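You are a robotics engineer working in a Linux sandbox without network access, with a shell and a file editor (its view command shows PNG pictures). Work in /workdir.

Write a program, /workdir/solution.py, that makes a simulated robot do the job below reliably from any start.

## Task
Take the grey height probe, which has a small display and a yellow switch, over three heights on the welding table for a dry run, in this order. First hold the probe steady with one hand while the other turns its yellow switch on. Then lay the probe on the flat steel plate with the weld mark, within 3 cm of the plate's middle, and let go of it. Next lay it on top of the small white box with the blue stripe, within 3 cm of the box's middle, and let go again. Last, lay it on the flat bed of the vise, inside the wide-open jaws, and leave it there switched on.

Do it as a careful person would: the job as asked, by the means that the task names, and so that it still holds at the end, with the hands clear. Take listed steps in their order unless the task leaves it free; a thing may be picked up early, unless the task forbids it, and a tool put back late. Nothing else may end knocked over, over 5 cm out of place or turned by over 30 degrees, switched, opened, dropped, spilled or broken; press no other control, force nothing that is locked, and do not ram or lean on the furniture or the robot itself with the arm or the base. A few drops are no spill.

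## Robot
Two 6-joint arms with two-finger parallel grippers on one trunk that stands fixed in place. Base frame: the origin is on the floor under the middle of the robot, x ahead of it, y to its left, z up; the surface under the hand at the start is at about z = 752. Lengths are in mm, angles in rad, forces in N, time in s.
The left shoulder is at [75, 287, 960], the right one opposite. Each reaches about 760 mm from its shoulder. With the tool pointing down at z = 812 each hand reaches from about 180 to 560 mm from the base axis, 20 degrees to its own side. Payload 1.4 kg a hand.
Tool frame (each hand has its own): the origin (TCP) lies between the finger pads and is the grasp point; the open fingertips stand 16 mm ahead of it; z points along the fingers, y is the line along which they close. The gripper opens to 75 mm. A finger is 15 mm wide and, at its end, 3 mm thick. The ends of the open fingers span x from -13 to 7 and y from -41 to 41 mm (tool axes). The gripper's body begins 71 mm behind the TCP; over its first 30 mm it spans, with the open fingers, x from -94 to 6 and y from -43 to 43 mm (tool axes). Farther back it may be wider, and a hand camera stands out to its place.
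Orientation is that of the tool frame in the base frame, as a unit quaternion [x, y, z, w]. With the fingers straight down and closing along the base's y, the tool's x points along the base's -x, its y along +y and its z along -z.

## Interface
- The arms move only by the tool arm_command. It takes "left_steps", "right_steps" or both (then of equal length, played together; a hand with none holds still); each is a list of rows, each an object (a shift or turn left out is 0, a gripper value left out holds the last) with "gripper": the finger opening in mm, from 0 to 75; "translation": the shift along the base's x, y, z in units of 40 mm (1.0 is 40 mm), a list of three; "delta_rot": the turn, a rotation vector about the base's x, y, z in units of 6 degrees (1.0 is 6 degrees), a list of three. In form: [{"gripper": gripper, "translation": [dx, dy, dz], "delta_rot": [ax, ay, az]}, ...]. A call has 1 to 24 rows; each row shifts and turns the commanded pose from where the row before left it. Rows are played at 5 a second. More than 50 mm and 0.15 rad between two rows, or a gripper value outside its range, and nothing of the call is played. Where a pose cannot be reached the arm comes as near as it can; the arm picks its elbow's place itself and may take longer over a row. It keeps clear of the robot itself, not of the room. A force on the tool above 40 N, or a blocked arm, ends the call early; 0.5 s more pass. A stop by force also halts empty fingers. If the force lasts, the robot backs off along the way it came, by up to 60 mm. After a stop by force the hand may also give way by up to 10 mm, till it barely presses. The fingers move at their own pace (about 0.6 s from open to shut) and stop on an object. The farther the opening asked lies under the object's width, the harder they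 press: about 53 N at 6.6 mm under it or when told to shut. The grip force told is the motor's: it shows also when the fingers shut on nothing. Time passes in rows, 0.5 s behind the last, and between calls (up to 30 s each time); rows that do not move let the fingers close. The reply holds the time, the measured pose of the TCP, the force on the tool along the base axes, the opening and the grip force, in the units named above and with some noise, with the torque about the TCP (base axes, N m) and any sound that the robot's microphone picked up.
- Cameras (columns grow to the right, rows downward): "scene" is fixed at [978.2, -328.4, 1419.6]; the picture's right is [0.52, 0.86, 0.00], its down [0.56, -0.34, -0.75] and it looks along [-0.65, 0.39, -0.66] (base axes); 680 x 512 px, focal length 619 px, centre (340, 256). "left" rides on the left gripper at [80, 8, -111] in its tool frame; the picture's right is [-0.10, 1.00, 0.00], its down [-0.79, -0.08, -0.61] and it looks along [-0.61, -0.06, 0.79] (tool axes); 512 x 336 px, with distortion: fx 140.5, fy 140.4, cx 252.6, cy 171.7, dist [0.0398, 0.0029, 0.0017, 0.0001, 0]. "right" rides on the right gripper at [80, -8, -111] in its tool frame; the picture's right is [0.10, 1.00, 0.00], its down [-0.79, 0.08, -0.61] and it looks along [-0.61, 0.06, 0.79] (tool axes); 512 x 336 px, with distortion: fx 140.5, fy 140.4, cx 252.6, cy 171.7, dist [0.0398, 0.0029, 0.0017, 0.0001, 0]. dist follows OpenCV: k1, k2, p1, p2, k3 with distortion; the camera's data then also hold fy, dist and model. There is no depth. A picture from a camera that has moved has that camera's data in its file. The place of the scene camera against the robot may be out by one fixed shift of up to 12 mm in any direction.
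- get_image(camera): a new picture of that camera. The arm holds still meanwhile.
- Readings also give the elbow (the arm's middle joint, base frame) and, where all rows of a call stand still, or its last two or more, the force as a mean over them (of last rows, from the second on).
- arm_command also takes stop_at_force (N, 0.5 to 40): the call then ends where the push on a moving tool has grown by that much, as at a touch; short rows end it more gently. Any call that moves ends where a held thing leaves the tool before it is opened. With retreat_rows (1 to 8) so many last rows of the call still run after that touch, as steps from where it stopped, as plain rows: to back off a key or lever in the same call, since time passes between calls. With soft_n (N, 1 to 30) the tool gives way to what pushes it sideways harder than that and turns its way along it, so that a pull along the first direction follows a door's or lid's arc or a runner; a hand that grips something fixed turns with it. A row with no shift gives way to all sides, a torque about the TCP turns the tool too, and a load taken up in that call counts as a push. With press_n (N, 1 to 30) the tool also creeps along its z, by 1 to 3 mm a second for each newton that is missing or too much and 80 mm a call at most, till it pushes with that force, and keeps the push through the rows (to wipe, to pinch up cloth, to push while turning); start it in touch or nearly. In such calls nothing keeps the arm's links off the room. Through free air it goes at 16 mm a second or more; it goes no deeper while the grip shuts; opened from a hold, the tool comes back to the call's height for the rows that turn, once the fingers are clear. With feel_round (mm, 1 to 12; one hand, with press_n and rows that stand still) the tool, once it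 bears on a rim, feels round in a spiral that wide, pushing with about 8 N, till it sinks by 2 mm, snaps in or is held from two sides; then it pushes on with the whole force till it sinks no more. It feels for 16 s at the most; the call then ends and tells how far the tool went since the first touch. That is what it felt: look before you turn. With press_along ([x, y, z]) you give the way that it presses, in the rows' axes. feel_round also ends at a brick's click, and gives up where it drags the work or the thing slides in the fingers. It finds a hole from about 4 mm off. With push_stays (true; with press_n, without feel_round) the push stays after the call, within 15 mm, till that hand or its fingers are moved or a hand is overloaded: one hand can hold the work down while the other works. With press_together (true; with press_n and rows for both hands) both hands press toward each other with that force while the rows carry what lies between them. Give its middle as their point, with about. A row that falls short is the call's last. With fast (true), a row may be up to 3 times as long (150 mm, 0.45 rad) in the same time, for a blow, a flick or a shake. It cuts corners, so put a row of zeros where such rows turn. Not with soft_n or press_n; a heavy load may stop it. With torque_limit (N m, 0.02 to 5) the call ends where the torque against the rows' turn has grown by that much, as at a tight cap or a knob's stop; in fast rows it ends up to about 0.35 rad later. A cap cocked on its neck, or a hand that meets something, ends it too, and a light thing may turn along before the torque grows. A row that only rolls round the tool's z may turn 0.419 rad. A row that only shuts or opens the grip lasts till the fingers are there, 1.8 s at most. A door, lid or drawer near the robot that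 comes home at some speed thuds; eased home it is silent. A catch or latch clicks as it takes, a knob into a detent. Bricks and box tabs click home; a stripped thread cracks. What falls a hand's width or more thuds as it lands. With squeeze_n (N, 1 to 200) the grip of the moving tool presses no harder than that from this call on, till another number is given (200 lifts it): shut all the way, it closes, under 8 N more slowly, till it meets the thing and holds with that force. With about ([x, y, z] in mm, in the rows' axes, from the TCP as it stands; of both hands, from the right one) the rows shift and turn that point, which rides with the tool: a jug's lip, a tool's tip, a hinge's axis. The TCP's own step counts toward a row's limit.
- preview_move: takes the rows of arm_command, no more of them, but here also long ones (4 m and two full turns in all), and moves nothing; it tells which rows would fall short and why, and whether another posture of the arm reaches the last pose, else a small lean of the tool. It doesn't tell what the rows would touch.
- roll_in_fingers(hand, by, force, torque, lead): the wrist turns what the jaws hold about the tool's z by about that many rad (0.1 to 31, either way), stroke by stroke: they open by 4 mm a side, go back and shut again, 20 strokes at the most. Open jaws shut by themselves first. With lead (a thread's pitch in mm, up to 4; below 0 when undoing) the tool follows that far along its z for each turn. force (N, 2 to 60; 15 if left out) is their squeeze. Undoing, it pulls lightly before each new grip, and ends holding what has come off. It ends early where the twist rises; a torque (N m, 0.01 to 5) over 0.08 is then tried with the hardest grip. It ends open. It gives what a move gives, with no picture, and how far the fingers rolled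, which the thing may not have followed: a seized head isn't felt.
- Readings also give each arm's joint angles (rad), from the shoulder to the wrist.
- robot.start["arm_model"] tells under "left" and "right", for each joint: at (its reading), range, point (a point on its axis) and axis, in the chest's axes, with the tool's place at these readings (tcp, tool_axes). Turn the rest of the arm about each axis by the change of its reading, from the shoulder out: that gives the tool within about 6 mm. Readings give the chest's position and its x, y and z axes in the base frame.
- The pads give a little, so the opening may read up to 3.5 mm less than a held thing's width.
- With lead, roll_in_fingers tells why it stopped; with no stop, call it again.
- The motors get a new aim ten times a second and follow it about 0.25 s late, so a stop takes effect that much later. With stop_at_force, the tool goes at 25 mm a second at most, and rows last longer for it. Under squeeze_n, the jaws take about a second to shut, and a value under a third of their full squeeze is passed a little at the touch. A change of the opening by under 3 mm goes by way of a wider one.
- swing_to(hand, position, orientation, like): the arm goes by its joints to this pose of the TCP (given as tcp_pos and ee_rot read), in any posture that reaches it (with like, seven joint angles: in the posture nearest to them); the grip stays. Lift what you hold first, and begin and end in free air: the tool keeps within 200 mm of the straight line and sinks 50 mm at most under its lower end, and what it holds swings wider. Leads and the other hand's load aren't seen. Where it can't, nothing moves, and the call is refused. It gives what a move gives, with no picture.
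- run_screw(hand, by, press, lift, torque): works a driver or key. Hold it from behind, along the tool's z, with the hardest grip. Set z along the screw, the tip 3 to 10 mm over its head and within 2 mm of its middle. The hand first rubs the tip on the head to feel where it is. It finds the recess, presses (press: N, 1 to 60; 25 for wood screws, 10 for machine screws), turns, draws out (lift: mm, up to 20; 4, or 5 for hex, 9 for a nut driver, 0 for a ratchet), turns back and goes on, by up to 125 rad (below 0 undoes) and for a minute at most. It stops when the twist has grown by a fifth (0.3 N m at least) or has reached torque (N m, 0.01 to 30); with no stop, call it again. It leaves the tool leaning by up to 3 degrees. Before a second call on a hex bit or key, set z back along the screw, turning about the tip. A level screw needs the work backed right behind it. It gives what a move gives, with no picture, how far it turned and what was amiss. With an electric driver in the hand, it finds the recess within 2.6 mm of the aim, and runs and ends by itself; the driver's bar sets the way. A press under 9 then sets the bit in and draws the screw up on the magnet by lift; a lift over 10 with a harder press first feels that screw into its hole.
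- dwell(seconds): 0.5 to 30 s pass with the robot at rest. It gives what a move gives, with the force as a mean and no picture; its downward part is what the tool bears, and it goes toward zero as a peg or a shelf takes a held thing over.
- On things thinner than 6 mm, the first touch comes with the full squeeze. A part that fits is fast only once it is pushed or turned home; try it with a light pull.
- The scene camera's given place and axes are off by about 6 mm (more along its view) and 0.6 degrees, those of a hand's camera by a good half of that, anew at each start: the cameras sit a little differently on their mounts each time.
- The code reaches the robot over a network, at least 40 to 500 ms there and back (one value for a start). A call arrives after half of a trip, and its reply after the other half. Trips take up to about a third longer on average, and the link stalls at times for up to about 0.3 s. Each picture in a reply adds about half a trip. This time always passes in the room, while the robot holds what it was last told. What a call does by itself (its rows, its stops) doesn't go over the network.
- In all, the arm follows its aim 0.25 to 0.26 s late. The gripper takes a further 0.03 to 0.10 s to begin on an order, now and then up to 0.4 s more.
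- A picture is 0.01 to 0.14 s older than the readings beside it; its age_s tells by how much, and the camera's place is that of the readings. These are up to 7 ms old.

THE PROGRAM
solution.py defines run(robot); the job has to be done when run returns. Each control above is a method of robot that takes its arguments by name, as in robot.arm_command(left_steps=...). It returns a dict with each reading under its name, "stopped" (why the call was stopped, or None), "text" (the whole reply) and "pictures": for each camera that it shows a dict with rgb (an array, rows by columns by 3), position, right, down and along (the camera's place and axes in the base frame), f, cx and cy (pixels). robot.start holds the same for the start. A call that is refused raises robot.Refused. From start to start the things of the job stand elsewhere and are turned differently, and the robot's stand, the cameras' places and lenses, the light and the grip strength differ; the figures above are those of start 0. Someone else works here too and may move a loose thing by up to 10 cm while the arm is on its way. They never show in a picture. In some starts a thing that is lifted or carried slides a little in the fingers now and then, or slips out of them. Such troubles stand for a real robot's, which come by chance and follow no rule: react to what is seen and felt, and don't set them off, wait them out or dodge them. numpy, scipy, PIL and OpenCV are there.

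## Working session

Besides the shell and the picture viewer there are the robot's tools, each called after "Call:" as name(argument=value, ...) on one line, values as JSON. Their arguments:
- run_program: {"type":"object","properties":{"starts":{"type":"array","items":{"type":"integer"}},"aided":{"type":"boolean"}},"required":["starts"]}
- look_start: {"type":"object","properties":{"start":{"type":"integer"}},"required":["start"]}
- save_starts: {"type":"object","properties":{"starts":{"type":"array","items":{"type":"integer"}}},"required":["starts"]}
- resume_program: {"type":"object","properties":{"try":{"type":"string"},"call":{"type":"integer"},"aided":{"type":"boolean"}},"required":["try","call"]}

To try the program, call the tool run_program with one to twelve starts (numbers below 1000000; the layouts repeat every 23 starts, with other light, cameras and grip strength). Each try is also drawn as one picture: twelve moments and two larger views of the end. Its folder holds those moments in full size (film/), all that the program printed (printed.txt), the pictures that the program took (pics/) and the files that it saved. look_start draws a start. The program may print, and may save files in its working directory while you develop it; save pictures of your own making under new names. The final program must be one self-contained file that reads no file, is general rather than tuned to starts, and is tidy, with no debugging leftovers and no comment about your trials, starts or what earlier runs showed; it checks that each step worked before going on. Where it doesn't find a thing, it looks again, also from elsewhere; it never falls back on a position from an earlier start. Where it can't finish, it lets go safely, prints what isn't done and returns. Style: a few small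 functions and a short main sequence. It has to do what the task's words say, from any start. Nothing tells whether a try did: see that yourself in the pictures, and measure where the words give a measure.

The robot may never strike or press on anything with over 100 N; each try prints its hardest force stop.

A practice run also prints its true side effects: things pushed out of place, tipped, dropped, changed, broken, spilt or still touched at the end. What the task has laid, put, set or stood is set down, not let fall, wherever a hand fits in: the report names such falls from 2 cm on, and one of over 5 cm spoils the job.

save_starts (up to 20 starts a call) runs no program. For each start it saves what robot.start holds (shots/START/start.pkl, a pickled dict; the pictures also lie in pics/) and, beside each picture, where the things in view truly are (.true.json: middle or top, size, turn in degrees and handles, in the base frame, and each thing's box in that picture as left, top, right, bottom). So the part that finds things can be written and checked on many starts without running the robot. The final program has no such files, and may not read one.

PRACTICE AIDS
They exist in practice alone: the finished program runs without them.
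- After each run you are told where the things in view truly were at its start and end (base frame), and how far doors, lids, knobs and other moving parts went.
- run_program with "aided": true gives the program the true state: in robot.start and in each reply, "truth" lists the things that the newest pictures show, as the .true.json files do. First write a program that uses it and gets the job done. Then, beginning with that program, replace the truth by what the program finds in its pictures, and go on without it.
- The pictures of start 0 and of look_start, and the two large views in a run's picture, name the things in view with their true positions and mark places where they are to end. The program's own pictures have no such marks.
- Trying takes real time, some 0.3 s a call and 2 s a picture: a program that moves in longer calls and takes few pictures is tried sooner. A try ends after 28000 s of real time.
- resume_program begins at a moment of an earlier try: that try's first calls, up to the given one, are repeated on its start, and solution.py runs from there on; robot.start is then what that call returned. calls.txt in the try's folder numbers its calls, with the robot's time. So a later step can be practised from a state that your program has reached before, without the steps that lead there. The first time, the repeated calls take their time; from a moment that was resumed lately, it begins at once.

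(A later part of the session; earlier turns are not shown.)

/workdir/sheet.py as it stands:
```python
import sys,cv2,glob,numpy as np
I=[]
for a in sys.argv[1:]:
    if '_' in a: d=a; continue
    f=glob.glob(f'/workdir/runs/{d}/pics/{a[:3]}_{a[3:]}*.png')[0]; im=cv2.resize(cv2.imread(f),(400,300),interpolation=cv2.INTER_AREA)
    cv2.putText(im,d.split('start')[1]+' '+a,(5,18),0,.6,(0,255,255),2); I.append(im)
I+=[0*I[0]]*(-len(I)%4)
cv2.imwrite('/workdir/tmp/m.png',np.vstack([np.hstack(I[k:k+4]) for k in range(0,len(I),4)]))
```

```bash
cd /workdir && sed -n 296,520p solution.py
```

```text
    """Whether the table's holes are seen where the top of a plate or box would hide them."""
    tops = [Sheet(camera, thing.pos, 0, 50, 1.5).means(0, thing.yaw) for camera in cameras]
    return np.nansum([top("hole", -40, 40, -25, 25) for top in tops]) > 0.012


def shows_reading(camera, probe):
    """Whether a dark line of print runs down the middle of the probe's display."""
    top = Sheet(camera, probe.pos, 0, KINDS["probe"].size, 0.5).means(0, probe.yaw)
    ink = [np.minimum(top("light", *half, 5, 8), top("light", *half, -8, -5)) - top("light", *half, -3, 3) for half in ((-8, 14), (14, 36))]
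    return np.min(ink) > 0.05


# ---------------------------------------------------------------- arms

JOINT_STEP = np.array([0.08, 0.05, 0.045, 0.08, 0.1, 0.12])  # the most that a joint turns in one row
# The errors of an arm's readings: six joint offsets, a shift of its base, one of its camera, and the base's pitch.
ERROR_SIZES = np.array([0.008, 0.02, 0.008, 0.05, 0.025, 0.04, 12, 6, 4, 4, 3, 4, 0.02])


def between(start, end, step=25.0, angle=0.1):
    """Stances along the straight way from one to another."""
    count = int(max(np.linalg.norm((end - start)[:3]) / step, np.linalg.norm((end - start)[3:]) / angle)) + 1
    return np.linspace(start, end, count + 1)[1:]


def raised(stance, height):
    return stance + np.multiply.outer(height, [0, 0, 1, 0, 0])


class Arm:
    """One arm: its kinematics, the errors of its readings, and its moves."""

    def __init__(self, robot, side):
        start, model = robot.start, robot.start["arm_model"][side]
        self.robot, self.side, self.used = robot, side, np.any(model["axis"], 1)
        self.home, self.limits, self.points, axes = (np.array(model[key])[self.used] for key in ("at", "range", "point", "axis"))
        self.axes = axes / np.linalg.norm(axes, axis=1, keepdims=True)
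        self.chest = pose(start["chest position"], np.transpose(start["chest axes"]))
        self.tool = pose(model["tcp"], Rotation.from_matrix(np.transpose(model["tool_axes"])).as_matrix())
        self.base = carried(self.chest, self.points)[0]
        self.error, self.doubt = np.zeros(13), np.diag(ERROR_SIZES ** 2)
        self.hold = None  # the grip with which the hand has taken the probe
        self.sounds = []
        self.mishaps = np.zeros((0, 5))  # the stances in which something went wrong
        self.read(start)
        self.start_over()

    def start_over(self):
        """Take the pose that the hand stands in as the one it is told."""
        self.aim, self.stance = self.chain(self.joints)[0], self.unwound(stance_of(self.true_pose()))
        self.lag = np.zeros(6)  # how far the joints' aims lead their readings

    def read(self, reply):
        self.joints = np.array(reply[self.side + "_joint angles"])[self.used]
        self.opening, self.lift = reply[self.side + "_opening"], reply[self.side + "_force"][2]
        self.sounds.append(str(reply.get("heard")))

    def chain(self, joints):
        """The tool's pose at these joint angles, and its Jacobian."""
        frame, points, axes = self.chest, [], []
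        for k, (point, axis) in enumerate(zip(self.points, self.axes)):
            spin = turn((joints[..., k, None] - self.home[k]) * axis)
            frame = frame @ pose(point - spin @ point, spin)
            points.append(frame[..., :3, :3] @ point + frame[..., :3, 3])
            axes.append(frame[..., :3, :3] @ axis)
        frame, points, axes = frame @ self.tool, np.stack(points, -1), np.stack(axes, -1)
        return frame, np.concatenate([np.cross(axes, frame[..., :3, 3:] - points, axis=-2), axes], -2)

    def base_error(self):
        pitch = turn(np.array([0, self.error[12], 0]))
        return pose(self.base + self.error[6:9] - pitch @ self.base, pitch)

    def true_pose(self):
        return self.base_error() @ self.chain(self.joints + self.error[:6])[0]

    def place_camera(self, camera):
        """Move a camera from where the readings put it to where it is reckoned to be."""
        read, true = self.chain(self.joints)[0], self.true_pose()
        camera.move(gap(true, read) + np.r_[true[:3, :3] @ self.error[9:12], 0, 0, 0], read[:3, 3])

    def learn(self, miss, noise, gate):
        """Kalman update of the errors from how far the hand's camera was off; False if that is not credible."""
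        frame, slope = self.chain(self.joints + self.error[:6])
        pitch = np.r_[np.cross([0, 1, 0], frame[:3, 3] - self.base), 0, 1, 0]
        slope = np.c_[slope, np.eye(6, 3), np.eye(6, 3) @ frame[:3, :3], pitch]
        doubt = self.doubt + np.diag([0.001] * 6 + [0.4] * 3 + [0] * 4) ** 2
        weight = np.linalg.inv(slope @ doubt @ slope.T + 9 * noise + np.diag([0.7] * 3 + [0.003] * 3) ** 2)
        if miss @ weight @ miss > gate:
            return False
        gain = doubt @ slope.T @ weight
        self.error, self.doubt = self.error + gain @ miss, doubt - gain @ slope @ doubt
        return True

    def bearing(self, stances):
        return np.arctan2(stances[..., 1] - self.base[1], stances[..., 0] - self.base[0])

    def unwound(self, stances):
        """The same stances, with the yaw that the wrist can turn to."""
        return stances - np.round((stances[..., 3] - self.bearing(stances)) / (2 * np.pi))[..., None] * [0, 0, 0, 2 * np.pi, 0]

    def solve(self, stances):
        """The joint readings at which the hand truly takes these stances, and how far they keep from the limits."""
        wanted, scale = np.linalg.inv(self.base_error()) @ tool_pose(stances), np.repeat([1, 200], 3)
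        joints = np.zeros(stances.shape[:-1] + (6,)) + [0, 0.6, 1.4, 0.8, np.pi / 2, 0]
        joints[..., 0] = self.bearing(stances) * self.axes[0, 2]
        joints[..., 5] = wrap(stances[..., 3] - self.bearing(stances)) * self.axes[5, 2]
        for _ in range(14):
            frame, slope = self.chain(joints)
            miss, across = gap(wanted, frame) * scale, np.swapaxes(slope, -1, -2) * scale
            step = np.linalg.solve(across @ np.swapaxes(across, -1, -2) + 100 * np.eye(6), across @ miss[..., None])[..., 0]
            joints = np.clip(joints + step / np.maximum(1, 2 * np.abs(step).max(-1, keepdims=True)), *self.limits.T)
        room = np.minimum(joints - self.limits[:, 0] - [0, 0, 0.45, 0, 0, 0], self.limits[:, 1] - joints).min(-1)
        return joints - self.error[:6], np.where(np.linalg.norm(miss, axis=-1) < 1, room, -1)

    def play(self, rows, **options):
        """Send rows; False if the robot stopped short of their end."""
        for first in range(0, len(rows), 24):
            reply = self.robot.arm_command(**{self.side + "_steps": rows[first:first + 24]}, **options)
            self.read(reply)
            if reply["stopped"] or "out of reach" in reply["text"]:
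                self.start_over()
                return False
        return True

    def follow(self, stances):
        """Go through stances, slowly enough for the elbow to keep up with its motor."""
        goals = self.solve(stances)[0] + self.lag
        rows = []
        for start, goal in zip([self.joints + self.lag, *goals], goals):
            count = int(np.max(np.abs(goal - start) / JOINT_STEP)) + 1
            for aim in self.chain(np.linspace(start, goal, count + 1)[1:])[0]:
                step, self.aim = gap(aim, self.aim), aim
                parts = int(max(np.linalg.norm(step[:3]) / 45, np.linalg.norm(step[3:]) / 0.14)) + 1
                rows += [{"translation": list(step[:3] / 40 / parts), "delta_rot": list(step[3:] / (6 * DEG) / parts)}] * parts
        self.stance = self.unwound(stances[-1])
        return self.play(rows)

    def miss(self):
        return gap(tool_pose(self.stance), self.true_pose())

    def glide(self, stance, step=15.0, within=2.0):
        """Go straight to a stance in short moves that make up for the joints' friction; False if held back."""
        stance = self.unwound(stance)
        for goal in [*between(self.stance, stance, step), *[stance] * 4]:
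            self.lag = np.clip(self.lag + self.solve(self.stance)[0] - self.joints, -0.04, 0.04)
            if not self.follow(goal[None]):
                return False
            if np.allclose(goal, stance) and np.linalg.norm(self.miss() * np.repeat([1, 100], 3)) < within:
                break
        return np.linalg.norm(self.miss()[:3]) < 8

    def grip(self, opening):
        return self.play([{"gripper": opening}] * 3)

    def holds(self):
        return self.hold is not None and self.opening > 3


# ---------------------------------------------------------------- the table and what is on it

# Upright blocks in a thing's own axes: from u, to u, half width, top (above the thing's place).
BLOCKS = {"probe": [(-76, 76, 20, 0), (KNOB_AT - 12, KNOB_AT + 12, 12, BLADE_HEIGHT)],
          "plate": [(-70, 70, 50, 0)], "box": [(-45, 45, 30, 0)], "guard": [(-75, 75, 8, 0)],
          "vise": [(-162, 76, 45, 0), (49, 76, 45, 40), (-162, -50, 45, 40), (-320, -162, 17, 38)]}


def blocks_of(things):
    return [(thing.pos + (u0 + u1) / 2 * heading(thing.yaw) + top * UP, thing.yaw, (u1 - u0) / 2, half)
            for kind, thing in things.items() for u0, u1, half, top in BLOCKS[kind]]


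def corners_of(block):
    centre, yaw, length, width = block
    return carried(pose(centre, turn(yaw * UP)), lattice((-length, length), (-width, width), (TABLE - centre[2], 0)))


def distance_to(block, points):
    centre, yaw, length, width = block
    u, v, z = np.moveaxis((points - centre) @ turn(yaw * UP), -1, 0)
    return np.maximum(np.maximum(np.abs(u) - length, np.abs(v) - width), z)


def lattice(*spans, step=np.inf):
    lines = [np.unique(np.linspace(low, high, int((high - low) / step) + 2)) for low, high in spans]
    return np.array(list(itertools.product(*lines)))


def finger_points(opening):
    """The outer face of the finger on the tool's +y side."""
    return np.vstack([lattice((-13 + 1.2 * (z - 16), 7), (opening / 2 + 3 + 0.3 * (16 - z),) * 2, (z, z), step=25)
                      for z in (16, 0, -17, -34, -52)])


def hand_points(opening):
    """The fingers, the palm, the camera with its bracket and the wrist, in the tool's frame."""
    finger = finger_points(opening)
    return np.vstack([finger, finger * [1, -1, 1], lattice((-94, 6), (-43, 43), (-62, -62), step=30),
                      lattice((74, 98), (-20, 20), (-129, -105), step=25), lattice((6, 74), (-8, 8), (-106, -106), step=25),
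                      lattice((-76, -12), (-32, 32), (-200, -130))])


class Cell:
    """The two arms, the cameras' latest pictures and what they have shown."""

    def __init__(self, robot):
        self.robot, self.things = robot, {}
        self.arms = self.left, self.right = Arm(robot, "left"), Arm(robot, "right")
        self.holes = np.zeros((41, 41), bool)  # the grid's holes seen so far, with the robot in the middle
        self.corner, self.scene_error = np.zeros(2), None
        self.missed = np.zeros(3)  # where a close look last failed to show the probe

    def cells(self, points):
        index = np.clip(np.round((points[..., :2] - self.corner) / PITCH), -20, 20).astype(int) + 20
        return index[..., 0], index[..., 1]

    def picture(self, name):
        return Camera(self.robot.get_image(camera=name)["pictures"][name])

    def note_holes(self, camera, spots):
        """Remember the spots that lie on the grid, and mark them in their picture."""
        holes = spots[np.hypot(*wrap(spots[:, :2] - self.corner, PITCH).T) < 3.5]
        self.holes[self.cells(holes)] = True
        for hole in holes:
            camera.mark(hole + lattice((-4, 4), (-4, 4), (0, 0)), HOLE)
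```

```bash
cd /workdir && sed -n 520,670p solution.py
```

```text
    def overview(self):
        """A picture of the fixed camera. Its first one lays down where the hole grid is."""
        camera = self.picture("scene")
        if self.scene_error is None:
            fit = fit_grid(camera, spot_holes(camera, WORK_AREA, 600), camera.pos, 0, 2 * DEG, 24)
            if fit is None:
                raise Trouble("the table's holes are not to be seen")
            self.corner, self.scene_error = -fit[0][:2], fit[0] * [0, 0, 1, 1, 1, 1]
        camera.move(self.scene_error, camera.pos)
        self.note_holes(camera, spot_holes(camera, WORK_AREA, 600))
        return camera

    def look(self, arm):
        """A picture of a hand's camera, which also corrects that arm's errors where it shows enough holes."""
        for gate in (30, 120):  # a surprise is believed only after the arm has had time to come to rest
            camera, tip = self.picture(arm.side), arm.true_pose()
            arm.place_camera(camera)
            for side in (1, -1):
                finger = np.vstack([finger_points(arm.opening), finger_points(arm.opening - 12)]) * [1, side, 1]
                camera.mark(carried(tip, finger), HIDDEN)
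            angle, height = (2.5 * DEG, 9) if arm.error.any() else (9 * DEG, 15)
            fit = fit_grid(camera, spot_holes(camera, tip[:3, 3], 350), tip[:3, 3], self.corner, angle, height)
            if fit and arm.learn(*fit, gate):
                camera.move(fit[0], tip[:3, 3])
                self.note_holes(camera, spot_holes(camera, tip[:3, 3], 350))
                break
            arm.read(self.robot.dwell(seconds=2))
        return camera

    def probe(self):
        return np.r_[self.things["probe"].pos, self.things["probe"].yaw, 0]

    def support(self, place):
        """The height of what a thing at this place would lie on."""
        blocks = blocks_of({kind: self.things[kind] for kind in PLACES if kind in self.things})
        return max([TABLE] + [block[0][2] for block in blocks if distance_to(block, np.r_[place[:2], 0]) < 0])

    def crowding(self, points, margin, without=()):
        """A cost for sets of points (..., n, 3) that come within margin of things, or low over table not seen to be bare."""
        blocks = blocks_of({kind: thing for kind, thing in self.things.items() if kind not in without})
        room = np.array([distance_to(block, points).min(-1) for block in blocks + ROBOT_BODY] + [points[..., 2].min(-1) - TABLE])
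        cost = (np.maximum(1 - room / margin, 0) ** 2 * 10 + 100 * (room < 0)).sum(0)
        return cost + 0.2 * (self.doubtful()[self.cells(points)] & (points[..., 2] < JAW_TOP + 10)).sum(-1)

    def doubtful(self):
        """Grid cells behind the table's front row that show no hole and belong to no known thing."""
        nodes = np.dstack([(np.dstack(np.indices(self.holes.shape)) - 20) * PITCH + self.corner, 0 * self.holes])
        known = np.any([distance_to(block, nodes) < 40 for block in blocks_of(self.things)], 0)
        return ~self.holes & ~known & (np.cumsum(self.holes.sum(1) > 3) > 0)[:, None]

    def locate(self, kind, cameras, centre=WORK_AREA, reach=380):
        """Find a thing in these pictures, within reach of centre; False if it is not seen."""
        found = max((match(cameras, kind, np.r_[centre[:2], top], reach) for top in KINDS[kind].tops), key=lambda thing: thing.score)
        if kind == "probe":
            found = self.settle(cameras, found)
        inside = kind == "probe" and found.pos[2] < self.support(found.pos) + 5
        if found.score < KINDS[kind].least or inside or kind in LOOSE and shows_holes(cameras, found):
            return False
        self.things[kind] = found
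        return True

    def settle(self, cameras, probe):
        """The probe on what lies under it, unless the cameras clearly agree on another height, as when it leans."""
        resting, yaws = self.support(probe.pos) + PROBE_HEIGHT, probe.yaw + np.array([-5, 0, 5]) * DEG
        heights = [resting, *np.arange(TABLE, JAW_TOP + 1, 6) + PROBE_HEIGHT]
        tries = [best_match(cameras, "probe", np.r_[probe.pos[:2], height], 45 + abs(height - probe.pos[2]), yaws, 1.5)
                 for height in heights]
        best = max(tries, key=lambda thing: thing.score * (1.15 if thing is tries[0] else 1))
        return best_match(cameras, "probe", best.pos, 4, best.yaw + np.arange(-4, 4.1, 0.5) * DEG, 0.5)

    def find_guard(self, cameras):
        """Look for a spatter guard about the vise's screw, where the vise itself does not hide it."""
        vise = self.things["vise"]
        for block, camera in itertools.product(blocks_of({"vise": vise}), cameras):
            camera.mark(corners_of(block), HIDDEN)
        self.locate("guard", cameras, vise.pos - 215 * heading(vise.yaw), 160)

    def keep_track(self, cameras, kinds=LOOSE):
        """Follow the plate and the box where someone has clearly moved them; gives those that were seen."""
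        before = dict(self.things)
        seen = [kind for kind in kinds if self.locate(kind, cameras, before[kind].pos, 130)]
        self.things.update({kind: before[kind] for kind in seen if np.linalg.norm(self.things[kind].pos - before[kind].pos) < 20})
        return seen


# ---------------------------------------------------------------- planning
# A spot is a pose of the probe with a cost: x, y, z of its top, yaw, cost.
# A grip is the hand's yaw against the probe's, its tilt, and how far short of the probe's middle and below its top it stands.

GRIPS = np.array([(side, tilt * DEG, back, 8) for side in (0, np.pi) for tilt, back in
                  [*itertools.product((-15, 0, 12, 24, 32, 38, 44, 50), (0, 12, 24, 36)), *itertools.product((-15, 0, 24), (-28, -52)),
                   *itertools.product((50, 53, 57, 62, 67), (42, 52, 62))]])
STEADYING_GRIP = np.array([np.pi, 40 * DEG, 46, 8])
OPEN, HOPELESS = 56.0, 100.0
LOWEST_WAY = BOX_TOP + 36  # a held probe then clears the box wherever someone may push that
Plan = namedtuple("Plan", "cost arm grip spot")


def grip_stance(spot, grip):
    yaw = spot[..., 3] + grip[..., 0]
    position = spot[..., :3] - grip[..., 2:3] * heading(yaw) - grip[..., 3:] * UP
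    return np.concatenate([position, np.stack(np.broadcast_arrays(yaw, grip[..., 1]), -1)], -1)


def knob_stance(spot, angle):
    """The fingertips astride the switch's blade when that is turned by angle."""
    yaw = spot[..., 3] + np.pi / 2 - angle
    position = spot[..., :3] + KNOB_AT * heading(spot[..., 3]) - 6 * heading(yaw) + (BLADE_HEIGHT + 8) * UP
    return np.concatenate([position, np.stack(np.broadcast_arrays(yaw, 42 * DEG), -1)], -1)


def probe_points(spot):
    return carried(pose(spot[..., :3], turn(spot[..., 3:4] * UP)), lattice((-76, 76), (-20, 20), (-PROBE_HEIGHT,) * 2, step=22))


def strain(arm, stances, least=0.12):
    """A cost for stances near the joints' limits."""
    room = arm.solve(stances)[1]
    return np.where(room < least, 10 * HOPELESS, 100 * np.maximum(0.4 - room, 0) ** 2)


def stance_cost(cell, arm, stances, opening=OPEN):
    points = carried(tool_pose(stances), hand_points(opening))
    apart = (arm.unwound(stances)[..., None, :] - arm.mishaps) / [40, 40, 150, 0.3, 0.2]
    shunned = 6 * np.exp(-np.sum(apart ** 2, -1)).sum(-1)
    return np.maximum(strain(arm, stances), strain(arm, raised(stances, 50))) + cell.crowding(points, 15, ["probe"]) + shunned


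def grip_costs(cell, spots):
    """By arm, spot and grip."""
    stances = grip_stance(spots[:, None], GRIPS)
    return np.array([stance_cost(cell, arm, stances) for arm in cell.arms]) + (GRIPS[:, 1] / 0.6) ** 2 + (GRIPS[:, 2] / 20) ** 2


def switching_cost(cell, spots):
    turning = [stance_cost(cell, cell.left, knob_stance(spots, angle), 25) for angle in np.linspace(0, KNOB_TRAVEL, 3)]
    crossed = HOPELESS * (np.abs(wrap(spots[..., 3] + 97 * DEG)) > 45 * DEG)
    return stance_cost(cell, cell.right, grip_stance(spots, STEADYING_GRIP)) + np.max(turning, 0) + crossed


def spots_on(cell, place):
    """The spots that will do on a thing, on the bare table, or on the table where both hands can work the switch."""
    if place in ("table", "switch"):
        spots = np.array([(x, y, TABLE + PROBE_HEIGHT, yaw * DEG, 0) for x in range(260, 561, 20) for y in range(-160, 321, 20)
                          for yaw in (range(-135, -59, 15) if place == "switch" else range(0, 360, 45))])
        spots = spots[cell.holes[cell.cells(probe_points(spots))].all(-1)]
        spots[:, 4] = cell.crowding(probe_points(spots) + 2 * UP, 35, ["probe"])
        spots[:, 4] += switching_cost(cell, spots) if place == "switch" else np.hypot(spots[:, 0] - 400, spots[:, 1]) / 100
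        return spots[np.argsort(spots[:, 4])[:60]]
    thing = cell.things[place]
```

```bash
cd /workdir && python3 sheet.py 027_start130 145s 146l 157s 158l 160s 161l 190l 195s 228s 229l 239s 240l 242s 243l 270l 275s
```

```text
(no output)
```

View /workdir/tmp/m.png

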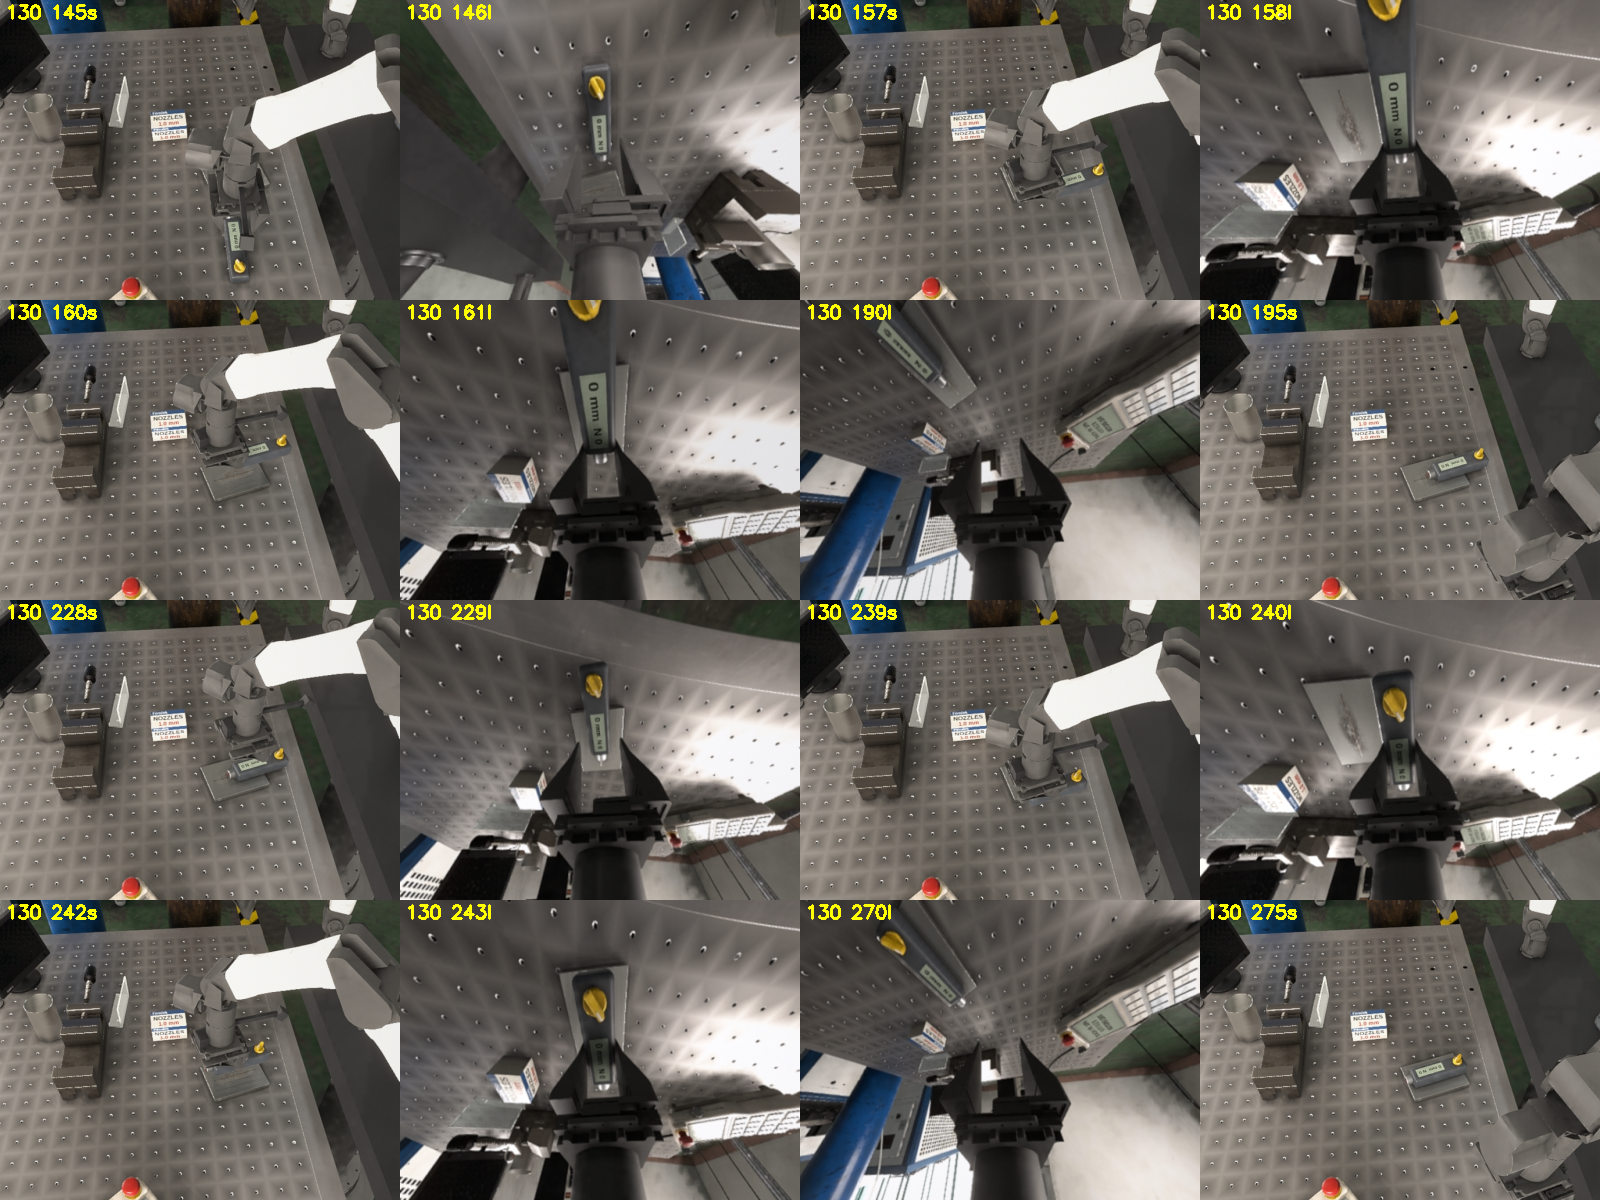

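```bash
cd /workdir && python3 sheet.py 027_start131 149s 154s 155l 174l 180s 185s 186l 205l 210s 214s 215l 226l && cp tmp/m.png tmp/m1.png; python3 sheet.py 027_start134 030s 037s 038l 059l 066s 073l 075l 090l 293l 305l 307l 342s; cat slips.py; sed -n 146,215p runs/027_start131/calls.txt | tr '\n' ';' | sed 's/ s arm_command//g'; echo; sed -n 30,70p runs/027_start134/calls.txt | tr '\n' ';' | sed 's/ s arm_command//g'
```

```text
import sys,glob,pickle,re,os,numpy as np
n=0;runs=0
for d in sorted(glob.glob('/workdir/runs/0*_start*')):
    if not os.path.exists(d+'/calls.pkl') or d.split('/')[-1]<sys.argv[1]: continue
    try: C=pickle.load(open(d+'/calls.pkl','rb')); C=C[0] if isinstance(C,tuple) else C
    except Exception as e: continue
    if not any(c[2].get('truth') for c in C): continue
    runs+=1; out=[]
    for i,c in enumerate(C):
        if 'left the tool' in str(c[2].get('stopped')):
            side='left' if 'left hand' in c[2]['stopped'] else 'right'
            later=[t for k in C[i+1:i+25] for t in (k[2].get('truth') or []) if t['name']=='laser height probe']
            t=later[min(2,len(later)-1)] if later else {}
            out.append(f"#{i+1} z{c[2][side+'_tcp_pos'][2]:.0f}->{t.get('centre',[0,0,0])[2]:.0f} t{t.get('tilt')}"); n+=1
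    if out: print(d.split('/')[-1],'; '.join(out))
print(runs,'runs',n,'slips')
146 340.2;147 342.4;148 346.5;149 346.8 s get_image;150 351.4;151 355.6;152 356.0 s get_image;153 360.6;154 360.9 s get_image;155 392.7;156 399.0;157 400.1;158 400.4 s get_image;159 401.3 s get_image;160 403.0;161 404.0;162 405.1;163 406.2;164 407.3;165 408.9;166 410.0;167 411.3;168 413.1;169 414.8;170 415.9;171 417.0;172 418.0;173 419.1;174 425.4;175 428.2;176 432.3;177 432.6 s get_image;178 437.1;179 441.4;180 441.7 s get_image;181 446.5;182 446.9 s get_image;183 460.2;184 466.4;185 469.9;186 470.3 s get_image;187 471.1 s get_image;188 472.9;189 473.9;190 475.0;191 476.1;192 477.1;193 478.8;194 479.9;195 481.1;196 487.7;197 488.1 s get_image;198 488.9 s get_image;199 494.3;200 494.7 s get_image;201 495.7 s get_image;202 499.3;203 500.4;204 501.4;205 502.5;206 503.6;207 504.7;208 505.7;209 506.8;210 507.9;211 508.9;212 510.0;213 511.1;214 512.1;215 513.8;
30 99.2 s get_image;31 100.5;32 101.3;33 102.2;34 103.0;35 103.8;36 105.3;37 106.1;38 107.2;39 108.0;40 111.1;41 112.5;42 113.4;43 114.2;44 115.1;45 115.9;46 121.0;47 125.0;48 125.1 s get_image;49 129.6;50 133.6;51 133.8 s get_image;52 138.0;53 138.3 s get_image;54 145.5 s get_image;55 150.9;56 156.7;57 159.7;58 159.8 s get_image;59 160.3 s get_image;60 163.2 s dwell;61 163.3 s get_image;62 164.5;63 165.3;64 166.2;65 167.1;66 167.9;67 169.4;68 170.2;69 171.3;70 172.1;
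```

View /workdir/tmp/m1.png

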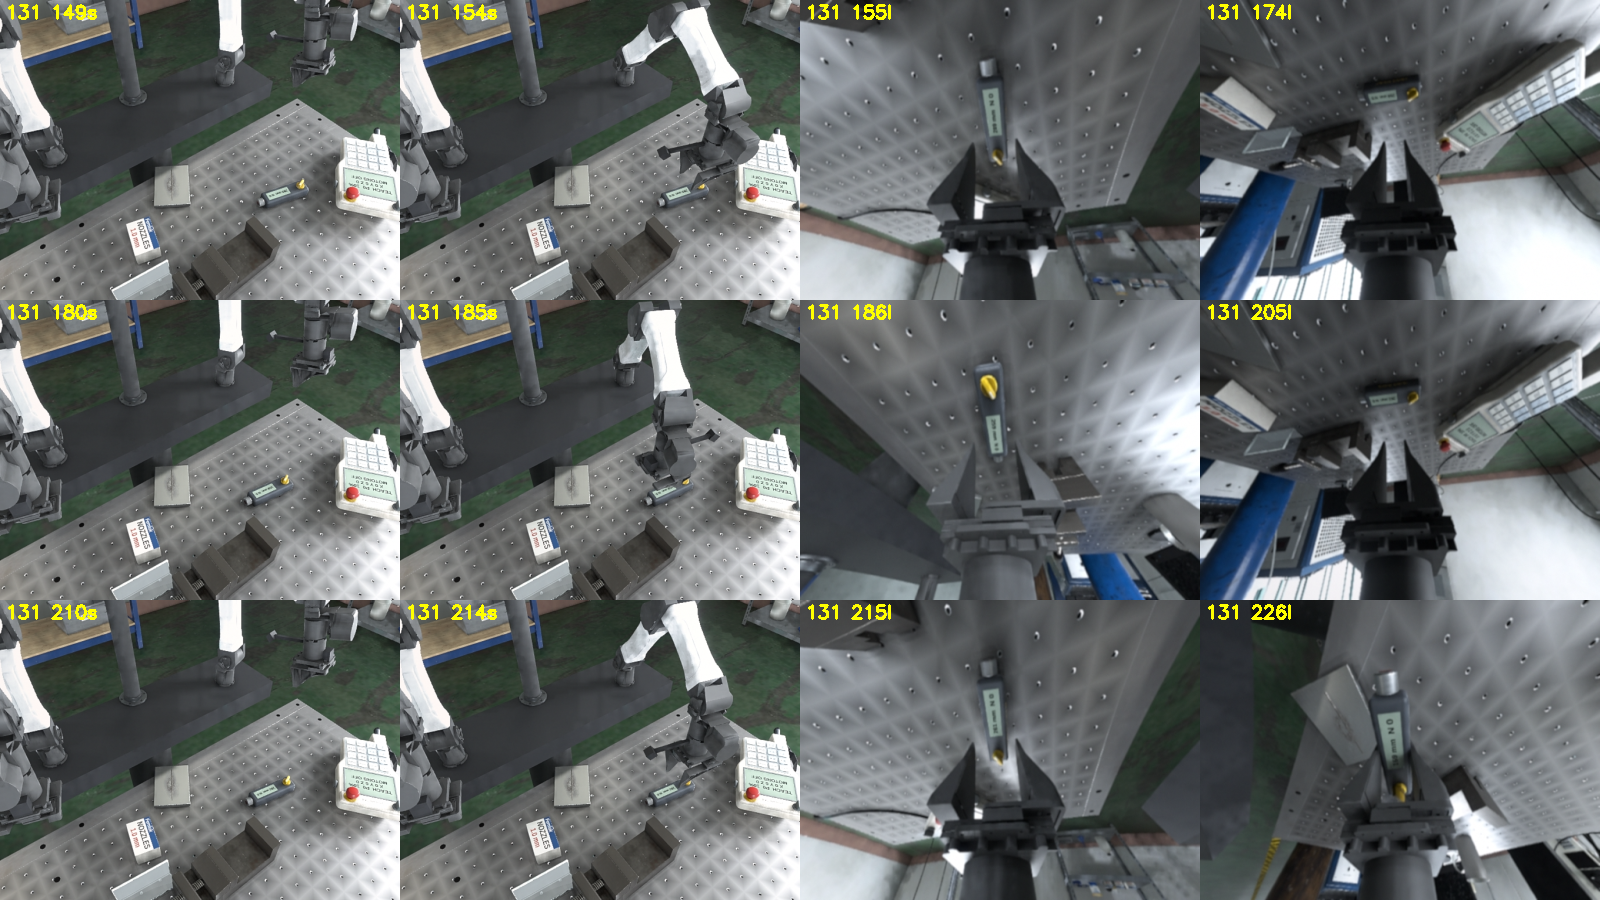

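View /workdir/tmp/m.png

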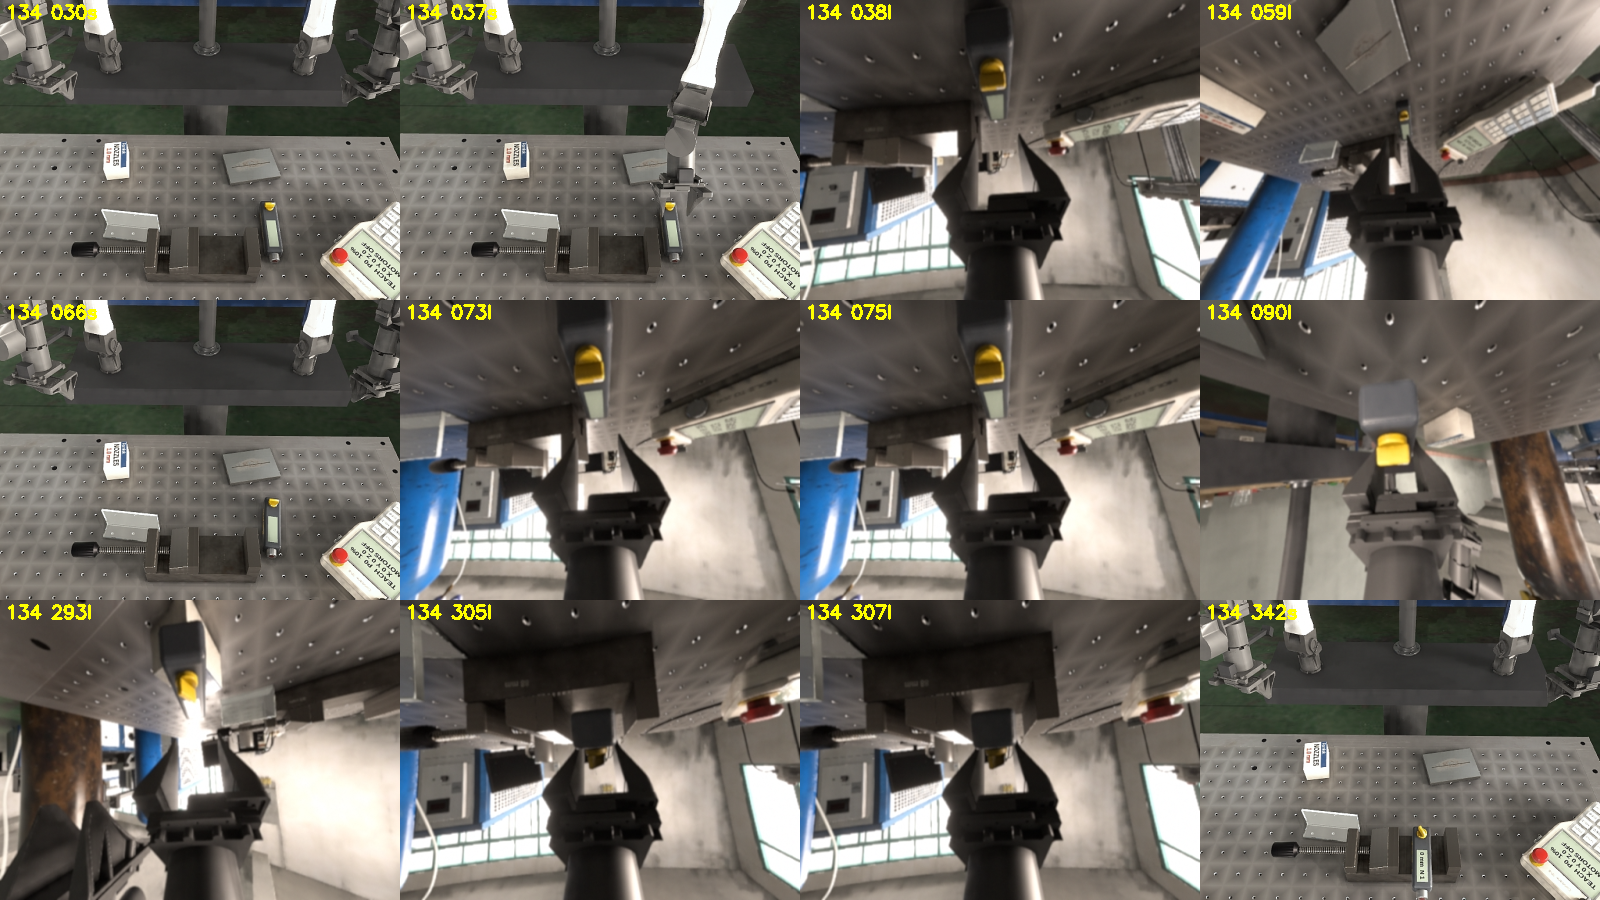

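```bash
cd /workdir && ls src; cat build.py; echo ------; cat dev.py; echo ------; cat dev_drop.py; echo -----; cat replay.py | head -60; echo ----; cat sim.sh; ls runs/*/calls.pkl | wc -l; ls runs | sed 's/_.*//' | uniq -c | tr '\n' ' '; du -sh runs; df -h . | tail -1; nproc
```

```text
10_head.py
20_cam.py
30_find.py
40_arm.py
50_cell.py
60_plan.py
70_steps.py
import sys,glob
s=''.join(open(f).read() for f in sorted(glob.glob('/workdir/src/[0-9]*.py')))
if 'final' not in sys.argv: s+=open('/workdir/dev.py').read()
if 'drop' in sys.argv: s+=open('/workdir/dev_drop.py').read()
open('/workdir/solution.py','w').write(s); print(len(s.splitlines()),'lines')
------


# ================================================================ development trace
import pickle, time, traceback, functools
np.set_printoptions(precision=1, suppress=True, linewidth=220)
_LOG, _CALLS, _DEPTH, _CAMS = [], [], [0], []
def _say(*a): _LOG.append('  ' * _DEPTH[0] + ' '.join(str(x) for x in a))
def _fmt(x):
    if isinstance(x, Arm): return x.side
    if isinstance(x, Thing): return f'{x.pos} {x.yaw/DEG:.0f}d s={x.score:.2f}'
    if isinstance(x, np.ndarray):
        if x.shape == (5,): return str(x / [1, 1, 1, DEG, DEG])
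        if x.shape == (4,): return str(x[:3] / [DEG, DEG, 1])
        return '' if x.size != 15 else ''.join(str(r / [1, 1, 1, DEG, DEG]) for r in x)
    if isinstance(x, (Cell, Camera)) or isinstance(x, list) and x and isinstance(x[0], Camera): return ''
    return str(x)
def _trace(f, after=None):
    @functools.wraps(f)
    def g(*a, **k):
        if after is None: _say(f'#{len(_CALLS)}', f.__name__, *[_fmt(x) for x in a])
        _DEPTH[0] += 1
        try: r = f(*a, **k)
        except Trouble as t: _say('TROUBLE', t); raise
        finally: _DEPTH[0] -= 1
        if after: _say(f'#{len(_CALLS)}', f.__name__, after(r, *a))
        return r
    return g
for _n in ('find_things', 'take_stock', 'travel', 'take_hold', 'set_down', 'move_probe', 'switch_on', 'carry', 'pinch_switch', 'lay_on', 'clear_hands', 'let_go'):
    if _n in globals(): globals()[_n] = _trace(globals()[_n])
route = _trace(route, lambda r, *a: _fmt(r))
best_match = (lambda f: lambda c, k, p, reach, yaws, step: (lambda r: (_say(f'#{len(_CALLS)} glimpse', _fmt(r)) if len(yaws) == 3 and reach == 5 else 0, r)[1])(f(c, k, p, reach, yaws, step)))(best_match)
shows_reading = _trace(shows_reading, lambda r, *a: r)
Arm.glide = _trace(Arm.glide, lambda r, s, *a: f'{s.side} {_fmt(s.stance)} {r} miss {s.miss()[:3]} {s.miss()[3:]/DEG}')
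Arm.grip = _trace(Arm.grip, lambda r, s, *a: f'{s.side} {a} -> {s.opening}')
Arm.learn = _trace(Arm.learn, lambda r, s, m, n, g: f'{s.side} {r} {m[:3]} {m[3:]/DEG} mount {s.error[9:12]}')
def _located(r, s, k, cams, *a):
    _CAMS.append((len(_CALLS), k, {a: tuple(b) for a, b in s.things.items()}, [dict(c.__dict__, rgb=c.number, marks=cv2.imencode('.png', c.marks)[1]) for c in cams]))
    return f'{k} ({a[1] if a else ""}) {r} ' + (_fmt(s.things[k]) if r else '') + _truth(k, s)
Cell.locate = _trace(Cell.locate, _located)
_picture = Cell.picture
def _numbered(s, name):
    c = _picture(s, name); c.number = (len(_CALLS), name); return c
Cell.picture = _numbered
_TRUE = {}
def _truth(k, s):
    t = _TRUE.get({'probe': 'laser height probe', 'plate': 'weld test plate', 'box': 'nozzle box', 'vise': 'vise bed', 'guard': 'clear spatter guard'}[k])
    if not t: return ''
    return f" TRUE {np.array(t.get('centre', t.get('top'))) + np.r_[wrap(s.corner - [23, 20], 50), 0]} {t['yaw']} tilt {t.get('tilt')} sw {_TRUE.get('probe switch', {}).get('now')}"
class _Robot:
    def __init__(s, r): s.r, s.start, s.Refused = r, r.start, r.Refused
    def __getattr__(s, n):
        def call(**k):
            r = getattr(s.r, n)(**k)
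            _CALLS.append((n, k, {a: b for a, b in r.items() if a != 'pictures'}))
            for t in r.get('truth') or []: _TRUE[t['name']] = t
            extra = [l for l in r['text'].split('\n') if l and (l.split(':')[0] not in r or l.split(':')[0] in ('stopped', 'sound')) and 'joints allow' not in l and l != 'taken']
            extra += [f'{a}: {r[a]}' for a in ('stopped', 'heard') if r.get(a)]
            if extra: _say(f'#{len(_CALLS)} t={r.get("time")} !!', extra)
            return r
        return call
_run = run
def run(robot):
    t = time.process_time()
    try: _run(_Robot(robot))
    except Exception: _say(traceback.format_exc()); print('EXC', traceback.format_exc().splitlines()[-1])
    _say('cpu', time.process_time() - t)
    open('trace.txt', 'w').write('\n'.join(_LOG) + '\n'); pickle.dump((_CALLS, _CAMS), open('calls.pkl', 'wb'))
------

# ================================================================ practice only: let the probe fall over an edge
import json
_ARMED = []
_travel = travel
def travel(cell, arm, goal, height=0.0):
    if _ARMED and arm.holds():
        kind, out = _ARMED[0]
        corners = route(cell, arm, goal, height)
        path = np.vstack([between(a, b, 3) for a, b in itertools.pairwise([arm.stance, *corners])])
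        middle = path[:, :3] + arm.hold[2] * heading(path[:, 3]); middle[:, 2] = 0
        load = carried(tool_pose(path), carried(np.linalg.inv(tool_pose(grip_stance(np.zeros(5), arm.hold))), probe_points(np.zeros(5)))) * [1, 1, 0]
        block = blocks_of({kind: cell.things[kind]})[0]
        danger = np.flatnonzero((distance_to(block, middle) > 3) & (distance_to(block, load).min(-1) < -3))
        if len(danger):
            k = danger[int(out * (len(danger) - 1))]
            _say('DROP', kind, 'window', len(danger) * 3, 'middle outside by', distance_to(block, middle[k]).round(), _fmt(path[k]))
            arm.lag = np.zeros(6); arm.follow(np.vstack([path[:k:8], path[k]])); arm.grip(OPEN); arm.hold = None; arm.grip(0); _ARMED.clear()
            raise Trouble('dropped on purpose')
    return _travel(cell, arm, goal, height)
def _run(robot):
    cell = Cell(robot)
    persist(cell, find_things)
    rng = np.random.default_rng(int(abs(robot.start['left_tcp_pos'][0]) * 1000))
    mode = rng.choice(json.load(open('/workdir/tmp/modes.json')))
    _say('MODE', mode)
    if mode != 'box in':
        persist(cell, lay_on, 'box')
    _ARMED.append((mode.split()[0], rng.uniform(0.1, 0.9)))
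    print(mode, persist(cell, lay_on, 'box' if mode == 'box in' else 'vise'))
    persist(cell, clear_hands)
-----
"""replay a run's calls through the present source up to call N; leaves `cell`"""
exec(open('/workdir/ds.py').read())
import json
from pv import pics
class Stop(BaseException): pass
class Replay:
    class Refused(Exception): pass
    def __init__(s,d,upto):
        s.P,s.C,s.L=pics(d); s.start=load(int(d.split('start')[1])); s.i=0; s.upto=upto
    def __getattr__(s,n):
        def call(**k):
            if s.i>=s.upto: raise Stop
            name,_,r=s.C[s.i]; s.i+=1; assert name==n,(s.i,name,n)
            if n=='get_image':
                f=s.P[s.i]; r=dict(r,pictures={k['camera']:dict(rgb=cv2.imread(f)[...,::-1],**json.load(open(f[:-3]+'json')))})
            return r
        return call
----
export OMP_NUM_THREADS=1; (python3 t_sim.py "$1[0::2]" $2 > tmp/a.txt 2>&1 &  python3 t_sim.py "$1[1::2]" $2 > tmp/b.txt 2>&1; wait); cat tmp/a.txt tmp/b.txt | sed 's/\([0-9]\)\. */\1 /g; s/\[ */[/g; s/ \]/]/g; s/ | R40\/46 KNOB z0>[^|]*|/ K/' | cut -c1-${3:-330}
73
      1 003       3 007       1 008       1 009       2 010       4 011       4 012       6 013       1 014      12 015       8 016       6 017       8 018       8 019       8 020       6 021       4 022       8 023       2 024       8 025       8 026       8 027 1.9G	runs
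/dev/vda        252G  3.7G   78G   5% /
2
```

```bash
cd /workdir && cat t_sim.py | head -120; cat ed.py
```

```text
"""Offline stand-in: ideal arms, true perception. usage: t_sim.py a b [v] [seed]"""
import sys,time,glob,copy
import lib
exec(open('/workdir/t_plan.py').read().split("if __name__")[0])
class Fake:
    class Refused(Exception): pass
    def __init__(s,n,seed):
        s.cell,s.front=world(n); s.start=load(n); s.T=dict(s.cell.things); s.rng=np.random.default_rng(seed*100+n); s.seed=seed
        s.A={h:lib.Arm(s.start,h) for h in('left','right')}; s.q={h:np.array(s.start[h+'_joint angles'])[[0,1,3,4,5,6]] for h in s.A}
        s.aim={h:s.A[h].fk(s.q[h])[:2] for h in s.A}; s.op={h:75. for h in s.A}; s.held=None; s.calls=0; s.rows=0; s.log=[]; s.top=0; s.room=99; s.press=0; s.slips=2 if seed else 0
    def reply(s,stopped=None,text=''):
        s.calls+=1; r=dict(stopped=stopped,text=text,heard='click')
        for h in s.A: r[h+'_joint angles']=np.insert(s.q[h],2,0); r[h+'_opening']=s.op[h]; r[h+'_force']=[0,0,s.press if s.held and s.held[0]==h else 0]
        return r
    def dwell(s,seconds): return s.reply()
    def arm_command(s,**k):
        h='left' if 'left_steps' in k else 'right'
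        for row in k[h+'_steps']:
            s.rows+=1; p,R=s.aim[h]; p=p+40*np.array(row.get('translation',[0,0,0])); R=lib.rv(6*DEG*np.array(row.get('delta_rot',[0,0,0])))@R; s.aim[h]=p,R
            if s.held and s.held[0]==h:
                F=pose(p,R)@s.held[1]; s.cell.things=s.T; low=s.cell.support(F[:3,3])+30-F[2,3]
                s.press=max(0,low)*.7
                if 0<low<30: p=p+low*UP; F[2,3]+=low
                s.T['probe']=Thing(F[:3,3],np.arctan2(F[1,0],F[0,0]),1); s.top=max(s.top,F[2,3]-782)
                if s.slips and low<-20 and s.rng.random()<0.02:
                    s.slips-=1; s.held=None; s.op[h]=0; t=s.T['probe']; q=t.pos+np.r_[s.rng.normal(0,10,2),0]; q[2]=s.cell.support(q)+30; y=t.yaw+s.rng.normal(0,.2)
                    for k in range(400):
                        if min(distance_to(b,probe_points(np.r_[q,y,0])+UP).min() for a,o in s.T.items() if a not in('probe','plate') for b in blocks_of({a:o}))>0: break
                        q=t.pos+np.r_[s.rng.normal(0,10+k/4,2),0]; q[2]=s.cell.support(q)+30
                    s.T['probe']=Thing(q,y,1); s.log.append(f'SLIP{q}'); s.aim[h]=s.A[h].fk(s.q[h])[:2]; return s.reply('slip')
            s.q[h],e=s.A[h].ik(p,R,s.q[h])
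            if e>3: s.log.append(f'REACH{e:.0f}'); s.aim[h]=s.A[h].fk(s.q[h])[:2]; return s.reply(text='out of reach')
            pts=carried(pose(p,R),hand_points(s.op[h]))
            rm,what,pi=min((distance_to(b,pts).min(),a,distance_to(b,pts).argmin()) for a,o in s.T.items() if a!='probe' for b in blocks_of({a:o}))
            if rm<min(0,s.room-1):
                import traceback; s.log.append(f"<{what}{rm:.0f} pt{hand_points(s.op[h])[pi]} {'/'.join(f.name for f in traceback.extract_stack()[-6:-3])}>")
            s.room=min(s.room,rm)
            if 'gripper' in row:
                g=row['gripper']; t=s.T['probe']; loc=(p-t.pos)@turn(t.yaw*UP)
                if g==0 and s.op[h]>41 and abs(loc[1])<8 and -15<loc[2]<0:
                    s.held=h,np.linalg.inv(pose(p,R))@pose(t.pos,turn(t.yaw*UP)); s.op[h]=39.7; s.top=0; s.log.append(f'{h[0].upper()}{np.arccos(min(1,-R[2,2]))/DEG:.0f}/{abs(loc[0]):.0f}')
                elif g==0 and 10<s.op[h]<30 and abs(loc[0]-KNOB_AT)<9: s.op[h]=5.5; s.log.append('KNOB')
                elif g>0:
                    if s.held and s.held[0]==h: s.held=None; s.log.append(f'z{s.top:.0f}>{t.pos[:2]}{t.yaw/DEG:.0f} |')
                    s.op[h]=g
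                elif s.op[h] not in(39.7,5.5): s.op[h]=0
        return s.reply()
def _ov(s):
    f=s.robot; s.corner=f.cell.corner; s.holes|=f.cell.holes
    nodes=np.dstack([(np.dstack(np.indices(s.holes.shape))-20)*PITCH+s.corner,0*s.holes])
    s.holes|=np.any([distance_to(b,nodes)<10 for b in blocks_of({'probe':f.p0})],0)&~np.any([distance_to(b,nodes)<8 for b in blocks_of(f.T)],0)
def _loc(s,kind,cameras,centre=None,reach=None):
    t=s.robot.T[kind]
    if reach and np.hypot(*(t.pos[:2]-centre[:2]))>reach: return False
    s.things[kind]=t; return True
class _Cam:
    def mark(s,c,l): pass
Cell.overview=lambda s:(_ov(s),_Cam())[1]; Cell.look=lambda s,a:_Cam(); Cell.locate=_loc
best_match=lambda c,k,p,*a: Thing(p,0,1. if np.linalg.norm(F.T['probe'].pos-p)<7 else 0.)
shows_reading=lambda *a: 'KNOB' in F.log
_init=Trouble.__init__
def _t(s,m): F.log.append('!'+('slip' if F.log and F.log[-1][:4]=='SLIP' else m)); _init(s,m)
Trouble.__init__=_t
_pm=plan_move
def plan_move(c,pl):
    r=_pm(c,pl)
    if r.cost>40: F.log.append(f'({pl[0]}${r.cost:.0f})')
    return r
for n in (eval(sys.argv[1])):
    F=Fake(n,int(sys.argv[2]) if sys.argv[2:] else 0); F.p0=F.T['probe']; t=time.time(); run(F)
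    print(n,' '.join(F.log),f'room{F.room:.0f} {F.calls}c {F.rows/5:.0f}s cpu{time.time()-t:.0f}',flush=True)
def sub(f,a,b):
    f='/workdir/'+f; s=open(f).read(); assert a in s,(f,a); open(f,'w').write(s.replace(a,b))
def cut(f,a,b,new):
    f='/workdir/'+f; s=open(f).read(); i=s.index(a); j=s.index(b,i) if b else len(s); open(f,'w').write(s[:i]+new+s[j:])
```

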